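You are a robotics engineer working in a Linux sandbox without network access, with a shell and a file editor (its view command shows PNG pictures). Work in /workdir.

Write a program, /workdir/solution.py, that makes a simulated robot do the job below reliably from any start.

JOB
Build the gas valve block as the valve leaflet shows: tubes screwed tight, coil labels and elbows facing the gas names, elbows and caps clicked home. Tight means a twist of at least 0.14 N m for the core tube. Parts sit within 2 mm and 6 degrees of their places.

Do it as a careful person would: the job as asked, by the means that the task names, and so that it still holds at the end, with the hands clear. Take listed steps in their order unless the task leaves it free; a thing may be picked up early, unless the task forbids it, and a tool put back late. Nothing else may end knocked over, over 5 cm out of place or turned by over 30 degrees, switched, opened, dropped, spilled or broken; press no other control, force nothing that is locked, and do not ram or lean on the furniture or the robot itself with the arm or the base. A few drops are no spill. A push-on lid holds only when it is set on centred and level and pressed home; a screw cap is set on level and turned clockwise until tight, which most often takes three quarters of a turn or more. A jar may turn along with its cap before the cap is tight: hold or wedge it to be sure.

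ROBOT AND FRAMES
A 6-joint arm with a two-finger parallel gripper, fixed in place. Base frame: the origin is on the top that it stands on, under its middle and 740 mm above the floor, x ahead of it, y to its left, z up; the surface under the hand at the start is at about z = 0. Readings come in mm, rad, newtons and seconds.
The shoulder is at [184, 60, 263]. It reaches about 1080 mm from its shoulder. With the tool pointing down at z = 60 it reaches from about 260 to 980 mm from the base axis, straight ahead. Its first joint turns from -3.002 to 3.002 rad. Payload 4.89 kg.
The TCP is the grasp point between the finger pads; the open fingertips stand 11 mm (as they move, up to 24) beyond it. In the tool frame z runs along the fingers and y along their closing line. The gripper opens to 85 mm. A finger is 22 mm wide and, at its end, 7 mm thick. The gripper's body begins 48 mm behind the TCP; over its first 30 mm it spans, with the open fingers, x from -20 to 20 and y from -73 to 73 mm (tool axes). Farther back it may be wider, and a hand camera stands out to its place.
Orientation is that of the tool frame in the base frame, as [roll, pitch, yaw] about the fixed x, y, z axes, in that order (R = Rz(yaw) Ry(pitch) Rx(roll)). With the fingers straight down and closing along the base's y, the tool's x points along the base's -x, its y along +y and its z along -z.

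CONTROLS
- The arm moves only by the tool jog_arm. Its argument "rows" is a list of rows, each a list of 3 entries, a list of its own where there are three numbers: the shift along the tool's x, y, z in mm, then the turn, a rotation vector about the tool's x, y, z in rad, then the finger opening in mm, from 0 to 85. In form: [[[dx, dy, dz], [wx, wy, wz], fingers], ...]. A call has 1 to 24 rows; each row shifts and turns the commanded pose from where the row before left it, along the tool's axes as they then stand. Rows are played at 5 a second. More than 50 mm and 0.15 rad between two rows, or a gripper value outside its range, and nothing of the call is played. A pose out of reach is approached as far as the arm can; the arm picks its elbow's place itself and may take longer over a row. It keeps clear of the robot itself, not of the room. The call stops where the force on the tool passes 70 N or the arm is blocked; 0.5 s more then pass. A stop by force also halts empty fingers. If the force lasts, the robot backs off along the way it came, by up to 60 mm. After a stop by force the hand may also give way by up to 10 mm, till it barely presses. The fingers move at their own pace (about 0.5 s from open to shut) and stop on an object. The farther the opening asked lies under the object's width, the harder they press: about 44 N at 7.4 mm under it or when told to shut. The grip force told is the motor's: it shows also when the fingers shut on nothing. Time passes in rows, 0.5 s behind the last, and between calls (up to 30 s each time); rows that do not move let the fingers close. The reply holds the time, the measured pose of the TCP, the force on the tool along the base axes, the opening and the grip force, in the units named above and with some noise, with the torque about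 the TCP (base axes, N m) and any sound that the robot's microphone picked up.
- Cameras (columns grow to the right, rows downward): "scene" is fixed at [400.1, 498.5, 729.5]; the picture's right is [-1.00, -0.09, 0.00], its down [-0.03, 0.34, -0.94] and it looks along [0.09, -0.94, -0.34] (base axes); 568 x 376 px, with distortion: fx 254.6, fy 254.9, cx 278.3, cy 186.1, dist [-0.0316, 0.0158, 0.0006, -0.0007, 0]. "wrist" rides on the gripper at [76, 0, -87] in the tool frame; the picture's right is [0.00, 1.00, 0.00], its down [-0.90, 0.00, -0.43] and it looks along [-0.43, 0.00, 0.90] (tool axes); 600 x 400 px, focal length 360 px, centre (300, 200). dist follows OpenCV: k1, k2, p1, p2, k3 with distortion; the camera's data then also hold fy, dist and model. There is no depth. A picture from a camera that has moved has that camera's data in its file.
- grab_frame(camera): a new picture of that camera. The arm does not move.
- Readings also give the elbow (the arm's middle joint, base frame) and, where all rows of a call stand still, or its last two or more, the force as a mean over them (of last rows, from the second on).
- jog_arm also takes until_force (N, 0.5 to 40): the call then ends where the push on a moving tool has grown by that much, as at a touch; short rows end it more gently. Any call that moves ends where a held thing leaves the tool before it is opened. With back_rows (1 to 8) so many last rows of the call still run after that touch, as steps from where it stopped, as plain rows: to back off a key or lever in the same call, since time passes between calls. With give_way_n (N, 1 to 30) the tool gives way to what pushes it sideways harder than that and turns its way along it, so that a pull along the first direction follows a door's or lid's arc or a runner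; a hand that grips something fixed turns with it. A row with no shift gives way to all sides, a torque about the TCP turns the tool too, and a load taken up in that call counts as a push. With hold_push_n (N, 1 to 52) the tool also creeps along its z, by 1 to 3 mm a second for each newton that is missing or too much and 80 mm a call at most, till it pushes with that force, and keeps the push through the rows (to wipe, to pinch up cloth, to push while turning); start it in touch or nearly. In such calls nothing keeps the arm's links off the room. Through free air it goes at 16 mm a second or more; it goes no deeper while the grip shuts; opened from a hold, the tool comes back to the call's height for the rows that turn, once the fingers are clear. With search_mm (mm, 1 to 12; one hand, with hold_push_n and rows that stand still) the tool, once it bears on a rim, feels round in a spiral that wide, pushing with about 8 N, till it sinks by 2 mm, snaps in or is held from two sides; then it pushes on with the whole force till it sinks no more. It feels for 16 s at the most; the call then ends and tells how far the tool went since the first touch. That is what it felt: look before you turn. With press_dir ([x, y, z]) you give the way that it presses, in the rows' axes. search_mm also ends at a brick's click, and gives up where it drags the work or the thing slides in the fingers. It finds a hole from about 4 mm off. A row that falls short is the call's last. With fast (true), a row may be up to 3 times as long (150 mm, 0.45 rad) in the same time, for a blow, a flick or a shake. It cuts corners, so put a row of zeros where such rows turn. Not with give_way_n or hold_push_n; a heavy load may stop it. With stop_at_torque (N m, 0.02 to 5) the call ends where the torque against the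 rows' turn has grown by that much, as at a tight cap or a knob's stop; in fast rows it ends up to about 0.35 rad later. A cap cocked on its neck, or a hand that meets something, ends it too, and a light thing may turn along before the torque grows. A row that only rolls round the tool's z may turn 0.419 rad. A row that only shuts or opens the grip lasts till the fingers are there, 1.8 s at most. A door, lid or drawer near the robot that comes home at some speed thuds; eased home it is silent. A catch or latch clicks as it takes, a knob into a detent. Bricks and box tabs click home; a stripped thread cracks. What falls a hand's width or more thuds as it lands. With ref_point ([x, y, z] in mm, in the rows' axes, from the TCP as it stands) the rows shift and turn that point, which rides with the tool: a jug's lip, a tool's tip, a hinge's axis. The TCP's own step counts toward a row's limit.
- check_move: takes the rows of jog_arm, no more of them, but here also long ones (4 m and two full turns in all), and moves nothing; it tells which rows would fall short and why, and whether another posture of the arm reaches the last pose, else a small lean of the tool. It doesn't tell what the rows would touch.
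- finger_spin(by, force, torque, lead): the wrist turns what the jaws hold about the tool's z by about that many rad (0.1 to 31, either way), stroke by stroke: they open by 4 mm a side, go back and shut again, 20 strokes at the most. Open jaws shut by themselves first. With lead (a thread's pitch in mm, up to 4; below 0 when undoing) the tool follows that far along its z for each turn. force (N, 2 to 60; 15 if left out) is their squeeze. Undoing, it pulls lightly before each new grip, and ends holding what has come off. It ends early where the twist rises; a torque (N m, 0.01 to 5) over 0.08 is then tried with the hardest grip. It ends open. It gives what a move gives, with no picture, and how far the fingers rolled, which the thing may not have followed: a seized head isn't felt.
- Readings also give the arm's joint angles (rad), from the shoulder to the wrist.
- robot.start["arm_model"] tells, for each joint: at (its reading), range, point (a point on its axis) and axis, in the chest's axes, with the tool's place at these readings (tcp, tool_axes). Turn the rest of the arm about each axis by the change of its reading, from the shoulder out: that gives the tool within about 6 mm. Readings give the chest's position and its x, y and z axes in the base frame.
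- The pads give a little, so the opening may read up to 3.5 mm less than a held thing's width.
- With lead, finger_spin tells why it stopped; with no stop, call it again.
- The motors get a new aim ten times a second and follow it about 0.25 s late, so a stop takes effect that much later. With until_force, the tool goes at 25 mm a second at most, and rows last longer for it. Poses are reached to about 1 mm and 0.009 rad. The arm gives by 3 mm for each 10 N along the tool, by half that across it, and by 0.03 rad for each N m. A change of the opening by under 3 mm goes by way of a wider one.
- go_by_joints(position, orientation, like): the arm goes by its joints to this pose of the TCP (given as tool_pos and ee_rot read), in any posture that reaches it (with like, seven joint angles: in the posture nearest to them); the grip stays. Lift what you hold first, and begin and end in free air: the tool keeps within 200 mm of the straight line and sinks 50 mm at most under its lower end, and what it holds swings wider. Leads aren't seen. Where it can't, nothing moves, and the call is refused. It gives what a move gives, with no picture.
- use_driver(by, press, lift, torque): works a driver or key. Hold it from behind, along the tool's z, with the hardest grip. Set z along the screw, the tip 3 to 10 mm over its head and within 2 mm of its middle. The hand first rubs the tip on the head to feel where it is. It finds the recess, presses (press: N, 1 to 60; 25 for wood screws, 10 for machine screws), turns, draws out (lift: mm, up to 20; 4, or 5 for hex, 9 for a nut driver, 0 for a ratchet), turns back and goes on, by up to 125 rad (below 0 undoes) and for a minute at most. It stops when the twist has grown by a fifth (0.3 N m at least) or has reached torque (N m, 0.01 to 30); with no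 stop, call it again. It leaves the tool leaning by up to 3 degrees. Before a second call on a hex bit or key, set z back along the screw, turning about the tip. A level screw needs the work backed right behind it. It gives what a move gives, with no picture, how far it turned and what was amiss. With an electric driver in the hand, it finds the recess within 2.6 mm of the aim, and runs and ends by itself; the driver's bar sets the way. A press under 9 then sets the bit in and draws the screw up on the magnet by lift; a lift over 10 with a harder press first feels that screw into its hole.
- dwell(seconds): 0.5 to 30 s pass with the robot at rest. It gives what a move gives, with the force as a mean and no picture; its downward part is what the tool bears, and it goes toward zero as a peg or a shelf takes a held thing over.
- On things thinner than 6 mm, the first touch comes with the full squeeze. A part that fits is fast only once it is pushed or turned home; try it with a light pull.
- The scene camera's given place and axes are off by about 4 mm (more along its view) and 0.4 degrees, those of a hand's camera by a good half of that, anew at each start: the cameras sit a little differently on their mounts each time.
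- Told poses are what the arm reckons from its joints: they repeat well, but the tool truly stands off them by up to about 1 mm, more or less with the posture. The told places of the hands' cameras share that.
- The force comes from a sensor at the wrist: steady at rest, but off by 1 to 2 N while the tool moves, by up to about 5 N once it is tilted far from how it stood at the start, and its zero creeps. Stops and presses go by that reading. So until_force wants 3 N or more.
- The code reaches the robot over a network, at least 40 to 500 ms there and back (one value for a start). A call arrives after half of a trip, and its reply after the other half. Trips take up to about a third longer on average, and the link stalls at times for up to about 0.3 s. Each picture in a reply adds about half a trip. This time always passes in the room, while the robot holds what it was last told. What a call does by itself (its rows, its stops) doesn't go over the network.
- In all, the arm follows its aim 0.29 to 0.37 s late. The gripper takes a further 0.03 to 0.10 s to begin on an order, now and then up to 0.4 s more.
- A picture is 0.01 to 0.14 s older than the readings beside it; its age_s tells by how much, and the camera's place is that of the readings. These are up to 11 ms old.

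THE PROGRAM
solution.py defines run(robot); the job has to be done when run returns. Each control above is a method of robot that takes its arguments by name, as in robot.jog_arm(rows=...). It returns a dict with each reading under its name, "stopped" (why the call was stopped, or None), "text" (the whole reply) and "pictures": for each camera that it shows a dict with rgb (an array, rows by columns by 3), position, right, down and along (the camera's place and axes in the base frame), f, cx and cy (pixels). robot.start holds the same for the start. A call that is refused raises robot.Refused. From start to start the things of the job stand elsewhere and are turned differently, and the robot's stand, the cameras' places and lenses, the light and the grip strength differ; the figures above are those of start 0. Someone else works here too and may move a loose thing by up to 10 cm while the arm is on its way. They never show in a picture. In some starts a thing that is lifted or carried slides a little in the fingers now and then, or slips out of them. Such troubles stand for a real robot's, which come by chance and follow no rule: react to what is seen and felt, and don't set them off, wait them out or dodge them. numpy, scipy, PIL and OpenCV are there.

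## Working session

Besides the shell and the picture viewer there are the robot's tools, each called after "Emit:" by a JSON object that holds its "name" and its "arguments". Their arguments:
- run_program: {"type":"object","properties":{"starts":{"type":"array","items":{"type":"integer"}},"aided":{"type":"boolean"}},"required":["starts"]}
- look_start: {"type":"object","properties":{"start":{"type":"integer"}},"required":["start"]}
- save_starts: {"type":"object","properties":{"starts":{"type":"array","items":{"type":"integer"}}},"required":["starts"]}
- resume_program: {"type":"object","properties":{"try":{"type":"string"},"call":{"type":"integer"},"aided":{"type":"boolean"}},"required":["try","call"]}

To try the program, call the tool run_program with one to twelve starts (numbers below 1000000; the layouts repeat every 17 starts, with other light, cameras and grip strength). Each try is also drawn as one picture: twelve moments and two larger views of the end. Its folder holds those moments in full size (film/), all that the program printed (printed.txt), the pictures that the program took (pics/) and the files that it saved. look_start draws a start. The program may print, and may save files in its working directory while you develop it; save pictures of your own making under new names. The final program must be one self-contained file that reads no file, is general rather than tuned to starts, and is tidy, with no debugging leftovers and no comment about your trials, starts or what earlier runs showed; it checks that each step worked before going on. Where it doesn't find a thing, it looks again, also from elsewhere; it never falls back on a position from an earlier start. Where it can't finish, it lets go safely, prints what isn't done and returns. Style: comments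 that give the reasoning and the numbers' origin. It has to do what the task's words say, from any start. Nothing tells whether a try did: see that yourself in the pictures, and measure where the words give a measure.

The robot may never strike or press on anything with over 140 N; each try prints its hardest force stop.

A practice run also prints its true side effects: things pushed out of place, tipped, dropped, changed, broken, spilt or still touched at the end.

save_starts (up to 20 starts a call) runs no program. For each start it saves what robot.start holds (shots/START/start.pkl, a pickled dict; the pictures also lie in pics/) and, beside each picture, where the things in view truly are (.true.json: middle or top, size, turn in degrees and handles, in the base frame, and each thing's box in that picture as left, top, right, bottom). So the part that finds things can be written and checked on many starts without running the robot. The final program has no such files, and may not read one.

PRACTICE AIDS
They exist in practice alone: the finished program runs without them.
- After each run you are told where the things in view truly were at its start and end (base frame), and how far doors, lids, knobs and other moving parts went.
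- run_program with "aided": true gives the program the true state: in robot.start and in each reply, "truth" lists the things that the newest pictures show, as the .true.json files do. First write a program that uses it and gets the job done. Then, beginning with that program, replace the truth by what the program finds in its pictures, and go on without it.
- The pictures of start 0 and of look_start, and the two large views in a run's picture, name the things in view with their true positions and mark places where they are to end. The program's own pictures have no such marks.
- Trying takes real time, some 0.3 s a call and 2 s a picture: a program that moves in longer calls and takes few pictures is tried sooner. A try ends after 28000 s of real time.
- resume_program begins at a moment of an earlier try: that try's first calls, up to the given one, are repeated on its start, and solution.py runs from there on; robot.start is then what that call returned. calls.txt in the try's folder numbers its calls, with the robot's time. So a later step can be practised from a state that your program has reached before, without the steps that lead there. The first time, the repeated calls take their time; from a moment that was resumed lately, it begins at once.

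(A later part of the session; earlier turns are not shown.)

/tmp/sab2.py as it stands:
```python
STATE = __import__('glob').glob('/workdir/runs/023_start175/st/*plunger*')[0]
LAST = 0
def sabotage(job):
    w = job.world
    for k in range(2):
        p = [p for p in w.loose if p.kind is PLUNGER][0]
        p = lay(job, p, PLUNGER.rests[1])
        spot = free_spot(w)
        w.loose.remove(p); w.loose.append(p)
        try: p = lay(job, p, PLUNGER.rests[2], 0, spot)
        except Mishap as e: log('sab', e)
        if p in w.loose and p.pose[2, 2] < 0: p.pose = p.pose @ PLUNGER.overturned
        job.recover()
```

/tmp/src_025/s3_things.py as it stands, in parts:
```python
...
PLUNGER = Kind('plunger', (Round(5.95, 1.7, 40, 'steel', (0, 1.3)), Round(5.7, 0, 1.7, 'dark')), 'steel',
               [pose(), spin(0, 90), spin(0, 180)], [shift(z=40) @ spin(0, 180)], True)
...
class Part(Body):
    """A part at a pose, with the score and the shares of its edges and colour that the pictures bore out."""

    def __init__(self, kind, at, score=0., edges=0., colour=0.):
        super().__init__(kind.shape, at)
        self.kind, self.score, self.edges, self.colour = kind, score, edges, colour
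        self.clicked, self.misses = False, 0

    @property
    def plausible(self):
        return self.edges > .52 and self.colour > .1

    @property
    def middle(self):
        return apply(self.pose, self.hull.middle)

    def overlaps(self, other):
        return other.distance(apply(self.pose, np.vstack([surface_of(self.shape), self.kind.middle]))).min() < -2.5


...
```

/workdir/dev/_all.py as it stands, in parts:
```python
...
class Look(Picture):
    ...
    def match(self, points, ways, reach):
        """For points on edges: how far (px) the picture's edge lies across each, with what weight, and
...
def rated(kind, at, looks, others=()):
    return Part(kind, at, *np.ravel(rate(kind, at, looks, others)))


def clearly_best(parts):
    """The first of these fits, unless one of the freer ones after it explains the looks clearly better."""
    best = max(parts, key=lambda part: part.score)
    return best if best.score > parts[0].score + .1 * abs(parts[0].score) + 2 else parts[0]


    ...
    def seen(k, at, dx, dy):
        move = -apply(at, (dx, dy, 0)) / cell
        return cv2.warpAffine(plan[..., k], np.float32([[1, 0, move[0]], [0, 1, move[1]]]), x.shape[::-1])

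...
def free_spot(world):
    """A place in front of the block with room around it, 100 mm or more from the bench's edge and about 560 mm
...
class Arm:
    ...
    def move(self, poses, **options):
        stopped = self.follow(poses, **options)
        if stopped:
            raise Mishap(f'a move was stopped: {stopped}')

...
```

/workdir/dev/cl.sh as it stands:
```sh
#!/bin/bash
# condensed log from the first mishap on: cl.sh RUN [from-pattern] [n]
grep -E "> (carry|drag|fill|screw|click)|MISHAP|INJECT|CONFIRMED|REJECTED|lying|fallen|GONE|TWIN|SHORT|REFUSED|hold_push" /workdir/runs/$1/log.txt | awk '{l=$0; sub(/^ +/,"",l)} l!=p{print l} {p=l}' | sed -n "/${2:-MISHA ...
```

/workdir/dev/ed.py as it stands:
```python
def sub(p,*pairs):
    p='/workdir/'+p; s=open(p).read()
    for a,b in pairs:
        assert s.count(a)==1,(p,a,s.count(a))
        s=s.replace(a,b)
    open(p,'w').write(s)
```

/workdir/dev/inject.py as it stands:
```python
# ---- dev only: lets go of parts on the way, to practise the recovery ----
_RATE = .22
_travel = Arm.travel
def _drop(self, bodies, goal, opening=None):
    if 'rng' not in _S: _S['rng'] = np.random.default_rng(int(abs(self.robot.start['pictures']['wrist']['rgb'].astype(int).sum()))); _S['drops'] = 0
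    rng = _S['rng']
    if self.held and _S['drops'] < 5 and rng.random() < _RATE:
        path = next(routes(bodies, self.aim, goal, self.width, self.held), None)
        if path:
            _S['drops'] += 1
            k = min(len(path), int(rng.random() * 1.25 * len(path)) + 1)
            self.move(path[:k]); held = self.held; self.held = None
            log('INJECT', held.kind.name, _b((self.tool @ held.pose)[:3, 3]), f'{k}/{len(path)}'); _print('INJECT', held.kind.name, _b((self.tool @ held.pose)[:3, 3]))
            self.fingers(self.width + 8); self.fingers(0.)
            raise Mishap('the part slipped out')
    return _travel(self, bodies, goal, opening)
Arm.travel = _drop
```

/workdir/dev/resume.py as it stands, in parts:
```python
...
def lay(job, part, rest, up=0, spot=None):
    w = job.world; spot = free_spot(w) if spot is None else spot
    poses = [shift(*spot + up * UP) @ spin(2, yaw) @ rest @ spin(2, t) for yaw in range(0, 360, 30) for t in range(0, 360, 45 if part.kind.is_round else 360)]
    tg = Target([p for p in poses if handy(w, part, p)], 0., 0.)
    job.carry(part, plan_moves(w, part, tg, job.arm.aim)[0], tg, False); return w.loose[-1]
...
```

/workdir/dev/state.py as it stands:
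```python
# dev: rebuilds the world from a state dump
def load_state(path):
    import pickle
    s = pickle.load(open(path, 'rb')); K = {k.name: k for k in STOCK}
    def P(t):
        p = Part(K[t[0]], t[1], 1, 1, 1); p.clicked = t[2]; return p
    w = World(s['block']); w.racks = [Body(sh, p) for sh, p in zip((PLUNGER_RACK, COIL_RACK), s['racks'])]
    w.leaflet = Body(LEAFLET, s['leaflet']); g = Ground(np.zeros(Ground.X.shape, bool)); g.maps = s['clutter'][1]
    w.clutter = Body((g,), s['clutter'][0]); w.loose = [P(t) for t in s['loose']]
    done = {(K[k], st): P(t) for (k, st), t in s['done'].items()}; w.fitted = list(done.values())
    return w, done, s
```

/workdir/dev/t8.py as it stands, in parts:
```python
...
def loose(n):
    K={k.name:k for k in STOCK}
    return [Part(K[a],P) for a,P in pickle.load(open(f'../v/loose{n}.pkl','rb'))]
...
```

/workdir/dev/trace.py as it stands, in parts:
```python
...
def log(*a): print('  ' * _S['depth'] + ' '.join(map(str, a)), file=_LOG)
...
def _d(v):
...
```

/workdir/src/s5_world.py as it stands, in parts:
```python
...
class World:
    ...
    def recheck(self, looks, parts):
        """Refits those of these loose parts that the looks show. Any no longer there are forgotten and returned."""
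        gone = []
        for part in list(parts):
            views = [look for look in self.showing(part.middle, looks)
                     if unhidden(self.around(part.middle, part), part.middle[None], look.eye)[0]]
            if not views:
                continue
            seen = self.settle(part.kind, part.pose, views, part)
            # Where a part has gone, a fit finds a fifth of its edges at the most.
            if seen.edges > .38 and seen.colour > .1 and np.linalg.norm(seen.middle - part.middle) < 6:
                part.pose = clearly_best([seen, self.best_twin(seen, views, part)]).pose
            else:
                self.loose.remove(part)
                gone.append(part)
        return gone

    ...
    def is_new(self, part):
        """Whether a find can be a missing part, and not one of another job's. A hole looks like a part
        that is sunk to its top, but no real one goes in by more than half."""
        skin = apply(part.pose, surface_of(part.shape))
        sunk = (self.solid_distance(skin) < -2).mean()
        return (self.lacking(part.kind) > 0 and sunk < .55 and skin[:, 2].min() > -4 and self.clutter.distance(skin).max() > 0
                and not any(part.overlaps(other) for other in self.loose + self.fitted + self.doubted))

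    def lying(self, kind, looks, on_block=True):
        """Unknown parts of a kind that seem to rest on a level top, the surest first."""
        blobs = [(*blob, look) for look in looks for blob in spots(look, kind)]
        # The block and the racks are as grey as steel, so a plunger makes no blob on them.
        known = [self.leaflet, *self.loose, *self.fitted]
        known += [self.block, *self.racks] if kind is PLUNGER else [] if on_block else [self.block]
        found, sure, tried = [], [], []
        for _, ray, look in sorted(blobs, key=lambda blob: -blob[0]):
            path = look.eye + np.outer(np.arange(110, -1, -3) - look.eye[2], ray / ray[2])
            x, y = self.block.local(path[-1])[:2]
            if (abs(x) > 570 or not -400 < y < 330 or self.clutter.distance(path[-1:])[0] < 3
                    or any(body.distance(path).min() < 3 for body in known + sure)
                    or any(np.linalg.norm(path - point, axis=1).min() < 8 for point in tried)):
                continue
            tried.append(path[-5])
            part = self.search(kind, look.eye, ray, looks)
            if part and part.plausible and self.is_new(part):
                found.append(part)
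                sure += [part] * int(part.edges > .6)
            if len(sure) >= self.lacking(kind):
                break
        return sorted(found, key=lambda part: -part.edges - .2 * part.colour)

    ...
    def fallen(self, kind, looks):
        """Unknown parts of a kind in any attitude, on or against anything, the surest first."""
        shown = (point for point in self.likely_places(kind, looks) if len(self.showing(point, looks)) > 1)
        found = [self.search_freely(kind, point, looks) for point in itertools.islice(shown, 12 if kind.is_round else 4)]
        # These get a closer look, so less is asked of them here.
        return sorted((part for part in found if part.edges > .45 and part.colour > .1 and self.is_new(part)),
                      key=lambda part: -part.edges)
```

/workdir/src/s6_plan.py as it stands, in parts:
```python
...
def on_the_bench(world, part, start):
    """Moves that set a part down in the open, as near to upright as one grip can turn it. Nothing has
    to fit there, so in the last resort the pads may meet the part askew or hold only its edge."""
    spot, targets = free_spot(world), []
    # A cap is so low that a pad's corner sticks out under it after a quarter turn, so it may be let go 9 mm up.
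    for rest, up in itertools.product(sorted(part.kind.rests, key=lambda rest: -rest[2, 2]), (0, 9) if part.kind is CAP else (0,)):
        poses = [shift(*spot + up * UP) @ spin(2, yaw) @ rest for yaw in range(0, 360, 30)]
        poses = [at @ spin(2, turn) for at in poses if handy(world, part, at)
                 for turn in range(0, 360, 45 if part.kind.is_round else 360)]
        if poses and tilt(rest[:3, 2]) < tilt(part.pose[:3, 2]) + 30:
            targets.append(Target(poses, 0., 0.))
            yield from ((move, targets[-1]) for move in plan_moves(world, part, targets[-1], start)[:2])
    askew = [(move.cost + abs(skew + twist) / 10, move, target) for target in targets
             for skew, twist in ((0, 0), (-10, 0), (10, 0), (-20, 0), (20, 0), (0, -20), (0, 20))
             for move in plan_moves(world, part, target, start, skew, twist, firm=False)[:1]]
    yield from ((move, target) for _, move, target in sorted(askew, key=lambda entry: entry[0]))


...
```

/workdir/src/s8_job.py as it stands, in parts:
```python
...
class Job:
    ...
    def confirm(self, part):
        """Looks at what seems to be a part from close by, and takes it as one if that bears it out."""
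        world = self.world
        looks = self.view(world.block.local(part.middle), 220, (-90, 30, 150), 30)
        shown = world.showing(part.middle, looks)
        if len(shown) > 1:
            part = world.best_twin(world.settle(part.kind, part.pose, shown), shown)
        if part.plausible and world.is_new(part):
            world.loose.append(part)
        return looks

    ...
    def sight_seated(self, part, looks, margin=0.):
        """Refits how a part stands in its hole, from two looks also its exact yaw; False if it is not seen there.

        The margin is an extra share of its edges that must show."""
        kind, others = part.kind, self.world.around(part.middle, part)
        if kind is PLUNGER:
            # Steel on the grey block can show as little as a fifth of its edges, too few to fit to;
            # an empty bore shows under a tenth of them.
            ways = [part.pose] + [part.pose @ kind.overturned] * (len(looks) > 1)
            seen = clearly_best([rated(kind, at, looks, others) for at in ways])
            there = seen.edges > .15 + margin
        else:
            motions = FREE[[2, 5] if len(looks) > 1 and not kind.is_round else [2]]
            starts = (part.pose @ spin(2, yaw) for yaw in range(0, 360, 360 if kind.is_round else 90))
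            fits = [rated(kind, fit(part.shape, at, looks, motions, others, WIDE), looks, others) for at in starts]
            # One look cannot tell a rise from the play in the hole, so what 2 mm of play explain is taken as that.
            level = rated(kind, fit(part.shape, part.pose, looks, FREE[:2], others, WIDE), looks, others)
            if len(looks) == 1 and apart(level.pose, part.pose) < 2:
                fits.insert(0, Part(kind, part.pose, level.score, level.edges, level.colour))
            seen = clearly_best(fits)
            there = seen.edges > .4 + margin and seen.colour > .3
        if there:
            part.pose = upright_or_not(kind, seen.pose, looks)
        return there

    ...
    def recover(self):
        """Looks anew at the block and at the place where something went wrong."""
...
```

```bash
cd /workdir/dev; ./cl.sh 029_start175 "carry" 80 220
```

```text
> carry <cap [250.2 180.1  -0. ] t0> <move c13.5 w22 o38 lean 45/45> <target [  35.4 -264.6   20.1]> False
recheck <cap [  38.  -254.6   11.1] t90> moved 1.2 e0.04 c0.26 [err [25.4 -8.6  5.1] tilt 90/180] GONE
! MISHAP the part does not stand where it was put
lying cap 7 cpu 0: <cap [  51.2 -285.9   12.5] t180> e0.93 c0.93 [err [-0.6  0.8  0.3] tilt 180/180]
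CONFIRMED <cap [  51.1 -285.9   12.5] t180> e0.91 c0.89 [err [-0.5  0.9  0.3] tilt 180/180]
lying cap 7 cpu 0: <cap [35.8 12.5 43. ] t0> e0.94 c0.73 [err [-1.  -0.7  0.2] tilt 0/0]
CONFIRMED <cap [35.2 12.7 43. ] t0> e0.87 c0.74 [err [-0.4 -0.4  0.2] tilt 0/0]
lying cap 7 cpu 0: <cap [-32.1  57.7   8. ] t0> e0.93 c0.91 [err [-0.1 -0.5 -0.8] tilt 0/0]
CONFIRMED <cap [-32.2  57.1   8. ] t0> e0.88 c0.81 [err [-0.5 -0.  -0.8] tilt 0/0]
> fill cap green
> carry <cap [35.6 13.  43. ] t0> <move c16.0 w22 o38 lean 10/10> <target [ -60. -200.    9.]> False
recheck <cap [ -58.8 -196.3    0. ] t0> moved 4.1 e0.21 c0.64 [err [-5.3  3.6  0.3] tilt 0/0] GONE
! MISHAP the part does not stand where it was put
lying cap 7 cpu 0: <cap [ -60.6 -189.9   -0. ] t0> e0.92 c0.94 [err [-0.6 -0.   0.3] tilt 0/0]
CONFIRMED <cap [ -60.8 -189.9   -0. ] t0> e0.91 c0.90 [err [-0.5  0.1  0.3] tilt 0/0]
> carry <cap [ -60.8 -189.9   -0. ] t0> <move c7.9 w22 o38 lean 0/0> <target [-66.   20.   89.5]> True
#235 t1339 jog 3 {'hold_push_n': 10, 'search_mm': 3, 'press_dir': [0.003999989333341866, 0.003592617120177415, 0.9999855464893286]} -> [-65.9  20.  116.7] F[-0.5  0.7  0.4] w21.5 stopped in row 3: it sank and bears again
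> fill cap red
> carry <cap [-32.1  56.8   8. ] t0> <move c17.3 w22 o38 lean 15/15> <target [ -60. -200.    9.]> False
> carry <cap [ -60.7 -199.     0. ] t0> <move c8.0 w22 o38 lean 0/0> <target [-0.  20.  89.5]> True
#269 t1407 jog 3 {'hold_push_n': 10, 'search_mm': 3, 'press_dir': [0.0069999428334733904, -0.0015926138966497055, 0.9999742318586534]} -> [ -0.6  19.9 116.8] F[-0.7  0.3  1.4] w22.0 stopped in row 3: it sank and bears ag
> fill cap blue
> carry <cap [  52.2 -285.5   12.5] t180> <move c12.1 w22 o38 lean 60/30> <target [ -64.6 -204.6   20.1]> False
recheck <cap [ -63.3 -196.    11.1] t90> moved 1.8 e-0.04 c0.14 [err [-24.5  -2.2   5.1] tilt 90/0] GONE
! MISHAP the part does not stand where it was put
lying cap 7 cpu 0: <cap [ -78.6 -185.8   -0. ] t0> e0.92 c0.93 [err [-1.  -0.2  0.3] tilt 0/0]
CONFIRMED <cap [ -78.9 -185.8   -0. ] t0> e0.91 c0.91 [err [-0.8  0.1  0.3] tilt 0/0]
> carry <cap [ -78.9 -185.8   -0. ] t0> <move c8.0 w22 o38 lean 0/0> <target [66.  20.  89.5]> True
#344 t1521 jog 3 {'hold_push_n': 10, 'search_mm': 3, 'press_dir': [-0.0, 0.0015926529164868282, 0.9999987317275395]} -> [ 66.4  19.8 116.9] F[-0.9  0.5  1.4] w22.0 stopped in row 3: it sank and bears again, or is held fr
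```

```bash
cd /workdir/dev; python - <<'E'
from ed import sub
sub('src/s6_plan.py',
("askew = [(move.cost + abs(skew + twist) / 10, move, target) for target in targets","askew = [(move.cost + abs(skew + twist) / 10 + 2 * rank, move, target) for rank, target in enumerate(targets)"))
E
python build.py trace.py state.py resume.py /tmp/sab2.py
```

```text
(no output)
```

Emit:
{"name": "resume_program", "arguments": {"try": "023_start175", "call": 70, "aided": true}}

```text
start 175: the program ran to its end; ended at 789 s after 401 calls; force stops 0; side effects: none; picture: runs/030_start175/film.png
truly, at the start (base frame, mm): valve plunger middle [1018.0, 393.0, 20.0], turned -47.0 degrees; valve coil middle [621.0, 374.0, 17.0], turned 70.0 degrees; valve plunger middle [521.0, 249.0, 20.0], turned -176.0 degrees; valve coil middle [350.0, -95.0, 17.0], turned -130.0 degrees; valve plunger middle [546.0, 440.0, 20.0], turned 93.0 degrees; valve coil middle [492.0, 58.0, 22.0], turned 125.0 degrees; core tube middle [916.0, 277.0, 30.0], turned 132.0 degrees; coil cap middle [290.0, 97.0, 6.0], turned 4.0 degrees; green hose elbow middle [782.0, 235.0, 8.0], turned 151.0 degrees; core tube middle [838.0, 389.0, 43.0], turned -126.0 degrees; coil cap middle [578.0, -83.0, 6.0], turned -81.0 degrees; red hose elbow middle [640.0, 78.0, 8.0], turned -5.0 degrees; core tube middle [776.0, 542.0, 30.0], turned -142.0 degrees; coil cap middle [430.0, 230.0, 6.0], turned 54.0 degrees; blue hose elbow middle [711.0, 503.0, 9.0], turned -119.0 degrees; red guide post middle [352.0, -194.0, 43.0], turned -135.0 degrees
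truly, at the end (base frame, mm): valve plunger middle [596.0, 159.0, 47.0], turned 111.0 degrees; valve coil middle [621.0, 374.0, 17.0], turned 70.0 degrees; valve plunger middle [689.0, 253.0, 47.0], turned 173.0 degrees; valve coil middle [350.0, -95.0, 17.0], turned -130.0 degrees; valve plunger middle [641.0, 206.0, 47.0], turned -149.0 degrees; valve coil middle [492.0, 58.0, 22.0], turned 125.0 degrees; core tube middle [916.0, 277.0, 30.0], turned 132.0 degrees; coil cap middle [290.0, 97.0, 6.0], turned 4.0 degrees; green hose elbow middle [782.0, 235.0, 8.0], turned 151.0 degrees; core tube middle [838.0, 389.0, 43.0], turned -126.0 degrees; coil cap middle [578.0, -83.0, 6.0], turned -81.0 degrees; red hose elbow middle [640.0, 78.0, 8.0], turned -5.0 degrees; core tube middle [776.0, 542.0, 30.0], turned -142.0 degrees; coil cap middle [430.0, 230.0, 6.0], turned 54.0 degrees; blue hose elbow middle [711.0, 503.0, 9.0], turned -119.0 degrees; gas manifold middle [629.0, 219.0, 22.0], turned -135.0 degrees
Not done: core tube (green), core tube (red), core tube (blue), green elbow (green), red elbow (red), blue elbow (blue), coil (green), coil (red), coil (blue), cap (green), cap (red), cap (blue)
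calls 401 cpu 106 MB 613
```

```bash
cd /workdir/dev; ./cl.sh 030_start175 "carry" 80 220; grep -E "rate plunger|> inspect|sab" ../runs/030_start175/log.txt | tail -40 | cut -c1-150
```

```text
> carry <plunger [ -96.9 -213.7   -0. ] t0> <move c13.5 w12 o28 lean 30/60> <target [  24.5 -275.5    5.9]> False
> carry <plunger [  45.8 -281.1    5.9] t90> <move c13.6 w12 o28 lean 60/30> <target [-140. -260.   40.]> False
recheck <plunger [-138.4 -259.5   40. ] t180> moved 1.6 e0.91 c0.00  GONE
! MISHAP the part does not stand where it was put
lying plunger 7 cpu 1:
fallen plunger 7 cpu 16:
lying plunger 19 cpu 3:
fallen plunger 19 cpu 16:
lying plunger 27 cpu 3:
fallen plunger 27 cpu 16: <plunger [471.5 122.1  14.1] t67> e0.45 c0.98 
REJECTED
lying plunger 42 cpu 3: <plunger [-139.3 -261.    -0. ] t0> e0.85 c0.10 
REJECTED
fallen plunger 45 cpu 19:
> carry <plunger [-397.9  153.5   -0. ] t0> <move c13.6 w12 o28 lean 30/60> <target [  24.5 -275.5    5.9]> False
recheck <plunger [  54.8 -276.     5.9] t90> moved 1.0 e0.39 c0.53  TWIN <plunger [  54.8 -276.3    5.9] t90>
> carry <plunger [  54.8 -276.3    5.9] t90> <move c13.5 w12 o28 lean 60/30> <target [-140. -260.   40.]> False
recheck <plunger [-143.5 -259.7   40. ] t180> moved 2.0 e-0.08 c0.32 [err [-25.5   2.5  14. ] tilt 180/90] GONE
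! MISHAP the part does not stand where it was put
lying plunger 7 cpu 0: <plunger [ -84.9 -295.4    5.9] t90> e0.69 c0.76 [err [ 0.1  0.  -0.1] tilt 90/90] <plunger [-171.4 -226.3    5.9] t90> e0.68 c0.77 [err [-2.  -1.1 -0.1] tilt 90/90]
CONFIRMED <plunger [ -84.7 -295.2    5.9] t90> e0.74 c0.75 [err [ 0.2 -0.1 -0.1] tilt 90/90]
CONFIRMED <plunger [-171.8 -226.5    5.9] t90> e0.72 c0.74 [err [-1.9 -0.3 -0.1] tilt 90/90]
> fill plunger green
> carry <plunger [ 55.4 -96.3  -0. ] t0> <move c3.2 w12 o28 lean 0/0> <target [-66.  20.  27.]> True
> fill plunger red
> carry <plunger [-171.  -226.9    5.9] t90> <move c14.7 w12 o28 lean 30/60> <target [  60. -260.    0.]> False
> carry <plunger [  60.5 -260.9    0. ] t0> <move c3.2 w12 o28 lean 0/0> <target [ 0. 20. 27.]> True
> fill plunger blue
> carry <plunger [ -84.3 -295.1    5.9] t90> <move c14.6 w12 o28 lean 30/60> <target [  60. -260.    0.]> False
> carry <plunger [  59.6 -261.2    0. ] t0> <move c3.2 w12 o28 lean 0/0> <target [66. 20. 27.]> True
#389 t771 jog 3 {'hold_push_n': 10, 'search_mm': 3, 'press_dir': [0.010999778168008754, -0.0015925565619569616, 0.9999382324143087]} -> [67.1 19.5 71.9] F[0.7 1.7 0.5] w11.9 stopped in row 3: it sank and bears again, or 
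sab the part does not stand where it was put
      rate plunger [-66.  20.  27.] -5 e-0.12 c0.84 
      rate plunger [-66.  20.  67.] -22 e-0.15 c0.99 
      rate plunger [-0. 20. 27.] -9 e-0.19 c0.85 
      rate plunger [-0. 20. 67.] -23 e-0.16 c0.99 
      rate plunger [66. 20. 27.] -7 e-0.16 c0.85 
      rate plunger [66. 20. 67.] -23 e-0.17 c0.99 
        rate plunger [-66.  20.  27.] -1 e-0.06 c0.85 
        rate plunger [-66.  20.  67.] -18 e-0.09 c0.99 
        rate plunger [-0. 20. 27.] -7 e-0.16 c0.86 
        rate plunger [-0. 20. 67.] -22 e-0.13 c0.99 
        rate plunger [66. 20. 27.] -5 e-0.13 c0.85 
        rate plunger [66. 20. 67.] -23 e-0.16 c0.99 
sab the part does not stand where it was put
      rate plunger [-66.  20.  27.] -2 e-0.08 c0.85 [err [166.8   3.9  27. ] tilt 0/0]
      rate plunger [-66.  20.  67.] -19 e-0.12 c0.99 [err [166.8   3.9  27. ] tilt 180/0]
      rate plunger [ 0. 20. 27.] -8 e-0.17 c0.86 [err [120.1 -42.8  27. ] tilt 0/0]
      rate plunger [ 0. 20. 67.] -22 e-0.14 c0.99 [err [120.1 -42.8  27. ] tilt 180/0]
      rate plunger [66. 20. 27.] -6 e-0.15 c0.85 [err [ 73.5 -89.5  27. ] tilt 0/0]
      rate plunger [66. 20. 67.] -24 e-0.18 c0.98 [err [ 73.5 -89.5  27. ] tilt 180/0]
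      rate plunger [-66.  20.  27.] 41 e0.70 c0.97 [err [-0.7  0.   0. ] tilt 0/0]
      rate plunger [-0. 20. 27.] 25 e0.40 c0.98 [err [0.5 0.6 0. ] tilt 0/0]
      rate plunger [66. 20. 27.] 41 e0.72 c0.96 [err [-0.8  0.8  0. ] tilt 0/0]
> inspect
    rate plunger [-66.  20.  27.] 27 e0.37 c0.94 [err [-0.8  0.5  0. ] tilt 0/0]
    rate plunger [-66.  20.  67.] 7 e0.30 c0.97 [err [-0.8  0.5  0. ] tilt 180/0]
    rate plunger [ 0. 20. 27.] 28 e0.42 c0.91 [err [0.6 0.7 0. ] tilt 0/0]
    rate plunger [ 0. 20. 67.] 8 e0.33 c0.98 [err [0.6 0.7 0. ] tilt 180/0]
    rate plunger [66. 20. 27.] 29 e0.44 c0.92 [err [-1.  1.  0.] tilt 0/0]
    rate plunger [66. 20. 67.] 8 e0.32 c0.94 [err [-1.  1.  0.] tilt 180/0]
```

```bash
cd /workdir/dev; python - <<'E'
from ed import sub
sub('src/s3_things.py',
("""    @property
    def plausible(self):
        return self.edges > .52 and self.colour > .1
""","""    def borne_out(self, edges=.52):
        \"\"\"Whether this share of its edges shows, and its colour; but steel may just mirror what is around it.\"\"\"
        return self.edges > edges and self.colour > .1 or self.kind is PLUNGER and self.edges > .75
"""))
sub('src/s5_world.py',
("seen.edges > .38 and seen.colour > .1 and","seen.borne_out(.38) and"),
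("part and part.plausible and","part and part.borne_out() and"),
("""        return sorted((part for part in found if part.edges > .45 and part.colour > .1 and self.is_new(part)),
                      key=lambda part: -part.edges)""","""        return sorted((part for part in found if part.borne_out(.45) and self.is_new(part)), key=lambda part: -part.edges)"""))
sub('src/s8_job.py',("part.plausible and","part.borne_out() and"))
E
grep -n plausible ../src/* *.py | head; cat > /tmp/sab2.py <<'E'
STATE = __import__('glob').glob('/workdir/runs/023_start175/st/*plunger*')[0]
LAST = 0
def sabotage(job):
    w = job.world
    p = [p for p in w.loose if p.kind is PLUNGER][0]
    p = lay(job, p, PLUNGER.rests[1])
    try: p = lay(job, p, PLUNGER.rests[2], 0, free_spot(w))
    except Mishap as e: log('sab', e)
    log('sab', _d(p), p in w.loose)
    w.loose.remove(p); job.recover()
E
python build.py trace.py state.py resume.py /tmp/sab2.py
```

```text
_all.py:405:    def plausible(self):
_all.py:1018:            if part and part.plausible and self.is_new(part):
_all.py:1737:        if part.plausible and world.is_new(part):
```

Emit:
{"name": "resume_program", "arguments": {"try": "023_start175", "call": 70, "aided": true}}

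```text
start 175: the program ran to its end; ended at 397 s after 178 calls; force stops 0; side effects: none; picture: runs/031_start175/film.png
truly, at the start (base frame, mm): valve plunger middle [1018.0, 393.0, 20.0], turned -47.0 degrees; valve coil middle [621.0, 374.0, 17.0], turned 70.0 degrees; valve plunger middle [521.0, 249.0, 20.0], turned -176.0 degrees; valve coil middle [350.0, -95.0, 17.0], turned -130.0 degrees; valve plunger middle [546.0, 440.0, 20.0], turned 93.0 degrees; valve coil middle [492.0, 58.0, 22.0], turned 125.0 degrees; core tube middle [916.0, 277.0, 30.0], turned 132.0 degrees; coil cap middle [290.0, 97.0, 6.0], turned 4.0 degrees; green hose elbow middle [782.0, 235.0, 8.0], turned 151.0 degrees; core tube middle [838.0, 389.0, 43.0], turned -126.0 degrees; coil cap middle [578.0, -83.0, 6.0], turned -81.0 degrees; red hose elbow middle [640.0, 78.0, 8.0], turned -5.0 degrees; core tube middle [776.0, 542.0, 30.0], turned -142.0 degrees; coil cap middle [430.0, 230.0, 6.0], turned 54.0 degrees; blue hose elbow middle [711.0, 503.0, 9.0], turned -119.0 degrees; red guide post middle [352.0, -194.0, 43.0], turned -135.0 degrees
truly, at the end (base frame, mm): valve plunger middle [595.0, 160.0, 47.0], turned -51.0 degrees; valve coil middle [621.0, 374.0, 17.0], turned 70.0 degrees; valve plunger middle [689.0, 253.0, 47.0], turned 173.0 degrees; valve coil middle [350.0, -95.0, 17.0], turned -130.0 degrees; valve plunger middle [642.0, 206.0, 47.0], turned 160.0 degrees; valve coil middle [492.0, 58.0, 22.0], turned 125.0 degrees; core tube middle [916.0, 277.0, 30.0], turned 132.0 degrees; coil cap middle [290.0, 97.0, 6.0], turned 4.0 degrees; green hose elbow middle [782.0, 235.0, 8.0], turned 151.0 degrees; core tube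 middle [838.0, 389.0, 43.0], turned -126.0 degrees; coil cap middle [578.0, -83.0, 6.0], turned -81.0 degrees; red hose elbow middle [640.0, 78.0, 8.0], turned -5.0 degrees; core tube middle [776.0, 542.0, 30.0], turned -142.0 degrees; coil cap middle [430.0, 230.0, 6.0], turned 54.0 degrees; blue hose elbow middle [711.0, 503.0, 9.0], turned -119.0 degrees; gas manifold middle [629.0, 219.0, 22.0], turned -135.0 degrees
plunger, red station: it does not sit right
Not done: core tube (green), core tube (red), core tube (blue), green elbow (green), red elbow (red), blue elbow (blue), coil (green), coil (red), coil (blue), cap (green), cap (red), cap (blue)
calls 178 cpu 9 MB 233
```

```bash
cd /workdir/dev; ./cl.sh 031_start175 "carry" 80 220; grep -E "rate plunger|> inspect|sab" ../runs/031_start175/log.txt | tail -30 | cut -c1-150
```

```text
> carry <plunger [ -96.9 -213.7   -0. ] t0> <move c13.5 w12 o28 lean 30/60> <target [  24.5 -275.5    5.9]> False
> carry <plunger [  48.3 -280.8    6. ] t90> <move c13.5 w12 o28 lean 60/30> <target [-140. -260.   40.]> False
lying plunger 7 cpu 1: <plunger [-138.9 -260.6   -0. ] t0> e0.87 c0.07 [err [-0.4 -0.2  0. ] tilt 0/180]
CONFIRMED <plunger [-139.1 -260.7   -0. ] t0> e0.79 c0.06 [err [-0.3 -0.1  0. ] tilt 0/180]
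> fill plunger green
> carry <plunger [ 55.  -96.1  -0. ] t0> <move c3.2 w12 o28 lean 0/0> <target [-66.  20.  27.]> True
> fill plunger red
> carry <plunger [-138.2 -260.9   -0. ] t0> <move c3.2 w12 o28 lean 0/0> <target [-0. 20. 27.]> True
> fill plunger blue
> carry <plunger [-397.1  153.5   -0. ] t0> <move c8.1 w12 o28 lean 45/45> <target [66. 20. 27.]> True
#123 t289 jog 3 {'hold_push_n': 10, 'search_mm': 3, 'press_dir': [-0.7103532724176079, 0.0011209812947291509, 0.7038444229846059]} -> [73.1  9.  72.7] F[ 1.9 -0.8  1.6] w11.9 stopped in row 3: it sank and bears again, or
> fill plunger red
> carry <plunger [-0. 20. 67.] t180> <move c14.2 w12 o28 lean 30/60> <target [  24.5 -275.5    5.9]> False
recheck <plunger [  38.7 -239.7    5.9] t90> moved 4.3 e0.65 c0.73 [err [-0.8  1.7 -0.1] tilt 90/90] TWIN <plunger [  38.6 -239.6    5.9] t90>[err [-1.4  0.6 -0.1] tilt 90/90]
> carry <plunger [  38.6 -239.6    5.9] t90> <move c14.8 w12 o28 lean 60/30> <target [ 0. 20. 27.]> True
#167 t380 jog 3 {'hold_push_n': 10, 'search_mm': 3, 'press_dir': [0.4994813555186419, 0.004845028330180273, 0.8663110879988436]} -> [12.2 27.3 71.4] F[0.4 0.8 2.5] w11.9 stopped in row 3: it sank and bears again, or is h
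sab <plunger [-138.2 -258.9   40. ] t180> True
      rate plunger [-66.  20.  27.] 0 e-0.04 c0.84 [err [166.7   3.9  27. ] tilt 0/0]
      rate plunger [-66.  20.  67.] -17 e-0.07 c0.98 [err [166.7   3.9  27. ] tilt 180/0]
      rate plunger [-0. 20. 27.] -7 e-0.16 c0.86 [err [120.1 -42.8  27. ] tilt 0/0]
      rate plunger [-0. 20. 67.] -23 e-0.16 c0.99 [err [120.1 -42.8  27. ] tilt 180/0]
      rate plunger [66. 20. 27.] -6 e-0.14 c0.85 [err [ 73.4 -89.5  27. ] tilt 0/0]
      rate plunger [66. 20. 67.] -21 e-0.13 c0.99 [err [ 73.4 -89.5  27. ] tilt 180/0]
      rate plunger [-66.  20.  27.] 40 e0.68 c0.98 [err [-0.8  0.3  0. ] tilt 0/0]
      rate plunger [ 0. 20. 27.] 44 e0.87 c0.73 [err [-0.7  0.5  0. ] tilt 0/180]
      rate plunger [66. 20. 27.] 25 e0.42 c0.98 [err [-0.4  0.   0. ] tilt 0/0]
> inspect
    rate plunger [-66.  20.  27.] 25 e0.35 c0.93 [err [-0.9  0.6  0. ] tilt 0/0]
    rate plunger [-66.  20.  67.] 6 e0.29 c0.97 [err [-0.9  0.6  0. ] tilt 180/0]
    rate plunger [-0. 20. 27.] 35 e0.64 c0.71 [err [-0.5  0.8  0. ] tilt 0/180]
    rate plunger [-0. 20. 67.] 41 e0.62 c0.97 [err [-0.5  0.8  0. ] tilt 180/180]
    rate plunger [66. 20. 27.] 26 e0.38 c0.92 [err [-0.1  0.1  0. ] tilt 0/0]
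    rate plunger [66. 20. 67.] 2 e0.24 c0.95 [err [-0.1  0.1  0. ] tilt 180/0]
      rate plunger [-0. 20. 27.] 39 e0.60 c0.95 [err [-0.3  1.1  0. ] tilt 0/0]
> inspect
    rate plunger [-66.  20.  27.] 29 e0.42 c0.94 [err [-0.9  0.6  0. ] tilt 0/0]
    rate plunger [-66.  20.  67.] 8 e0.31 c0.98 [err [-0.9  0.6  0. ] tilt 180/0]
    rate plunger [66. 20. 27.] 27 e0.40 c0.92 [err [-0.1  0.2  0. ] tilt 0/0]
    rate plunger [66. 20. 67.] 4 e0.27 c0.95 [err [-0.1  0.2  0. ] tilt 180/0]
    rate plunger [-0. 20. 27.] 28 e0.40 c0.95 [err [-0.5  0.9  0. ] tilt 0/0]
    rate plunger [-0. 20. 67.] 10 e0.36 c0.97 [err [-0.5  0.9  0. ] tilt 180/0]
```

```bash
cd /workdir/dev; python - <<'E'
import glob,re,numpy as np
d=[]
for f in sorted(glob.glob('../runs/0[12]*/log.txt')):
    L=open(f).read().split('\n')
    for a,b in zip(L,L[1:]):
        m=re.match(r'    rate plunger \[.* 27\.\] (-?\d+) e(-?[\d.]+)',a); n=re.match(r'    rate plunger \[.* 67\.\] (-?\d+) e',b)
        if m and n: d.append((int(n[1])-int(m[1]),float(m[2]),f[8:20]))
d.sort(reverse=True); print(len(d),d[:12]); print(sorted(d,key=lambda x:x[1])[:10])
E
```

```text
0 []
[]
```

```bash
cd /workdir/dev; python - <<'E'
import glob,re,numpy as np
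d=[]
for f in sorted(glob.glob('../runs/0[123]*/log.txt')):
    L=open(f).read().split('\n')
    for a,b in zip(L,L[1:]):
        m=re.match(r'  +rate plunger \[.* 27\. ?\] (-?\d+) e(-?[\d.]+)',a); n=re.match(r'  +rate plunger \[.* 67\. ?\] (-?\d+) e',b)
        if m and n and float(m[2])>.1: d.append((int(n[1])-int(m[1]),float(m[2]),f[8:20]))
d.sort(reverse=True); print(len(d),d[:12]); print(sorted(d,key=lambda x:x[1])[:10])
E
grep -A4 "> inspect" ../runs/023_start170/log.txt | head; grep "rate plunger" ../runs/023_start170/log.txt | head
```

```text
30 [(6, 0.64, '031_start175'), (-13, 0.48, '023_start174'), (-14, 0.37, '023_start172'), (-15, 0.45, '023_start172'), (-15, 0.42, '023_start170'), (-16, 0.43, '023_start175'), (-18, 0.52, '023_start176'), (-18, 0.45, '023_start174'), (-18, 0.4, '031_start175'), (-19, 0.5, '023_start170'), (-19, 0.47, '023_start176'), (-19, 0.35, '031_start175')]
[(-19, 0.35, '031_start175'), (-21, 0.36, '023_start175'), (-14, 0.37, '023_start172'), (-20, 0.37, '030_start175'), (-24, 0.38, '031_start175'), (-18, 0.4, '031_start175'), (-23, 0.4, '031_start175'), (-15, 0.42, '023_start170'), (-20, 0.42, '030_start175'), (-21, 0.42, '031_start175')]
  > inspect
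    > front_view
      #127 t232 jog 23  -> [-24.7 -53.3 178.2] F[ 0.5 -1.4  0.4] w19.7  
      #128 t234 jog 3  -> [-25.5 -53.6 179. ] F[ 0.6 -1.   1. ] w85.3  
      #129 grab wrist
--
  > inspect
    > front_view
      #241 t715 jog 10  -> [-24.3 -53.9 179.3] F[ 0.4 -1.7  0.4] w37.5  
      #242 t716 jog 3  -> [-25.4 -52.8 178.3] F[ 0.4 -1.7  1. ] w85.3  
        rate plunger [-66.  20.  27.] 38 e0.65 c0.97 [err [-1.2  0.6 -0.1] tilt 0/0]
        rate plunger [ 0. 20. 27.] 35 e0.60 c0.98 [err [-0.8  0.4 -0.1] tilt 0/0]
        rate plunger [66. 20. 27.] 44 e0.77 c0.96 [err [-0.5  0.4 -0.1] tilt 0/0]
      rate plunger [-66.  20.  27.] 30 e0.44 c0.93 [err [-0.8  0.  -0.1] tilt 0/0]
      rate plunger [-66.  20.  67.] 10 e0.35 c0.98 [err [-0.8  0.  -0.1] tilt 180/0]
      rate plunger [-0. 20. 27.] 28 e0.42 c0.93 [err [-0.8  0.  -0.1] tilt 0/0]
      rate plunger [-0. 20. 67.] 13 e0.41 c0.97 [err [-0.8  0.  -0.1] tilt 180/0]
      rate plunger [66. 20. 27.] 33 e0.50 c0.90 [err [-0.8  0.1 -0.1] tilt 0/0]
      rate plunger [66. 20. 67.] 14 e0.42 c0.95 [err [-0.8  0.1 -0.1] tilt 180/0]
```

```bash
cd /workdir/dev; python - <<'E'
from ed import sub
sub('src/s8_job.py',
("seen = clearly_best([rated(kind, at, looks, others) for at in ways])","seen = max((rated(kind, at, looks, others) for at in ways), key=lambda way: way.score)"))
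E
python build.py trace.py inject.py
```

```text
(no output)
```

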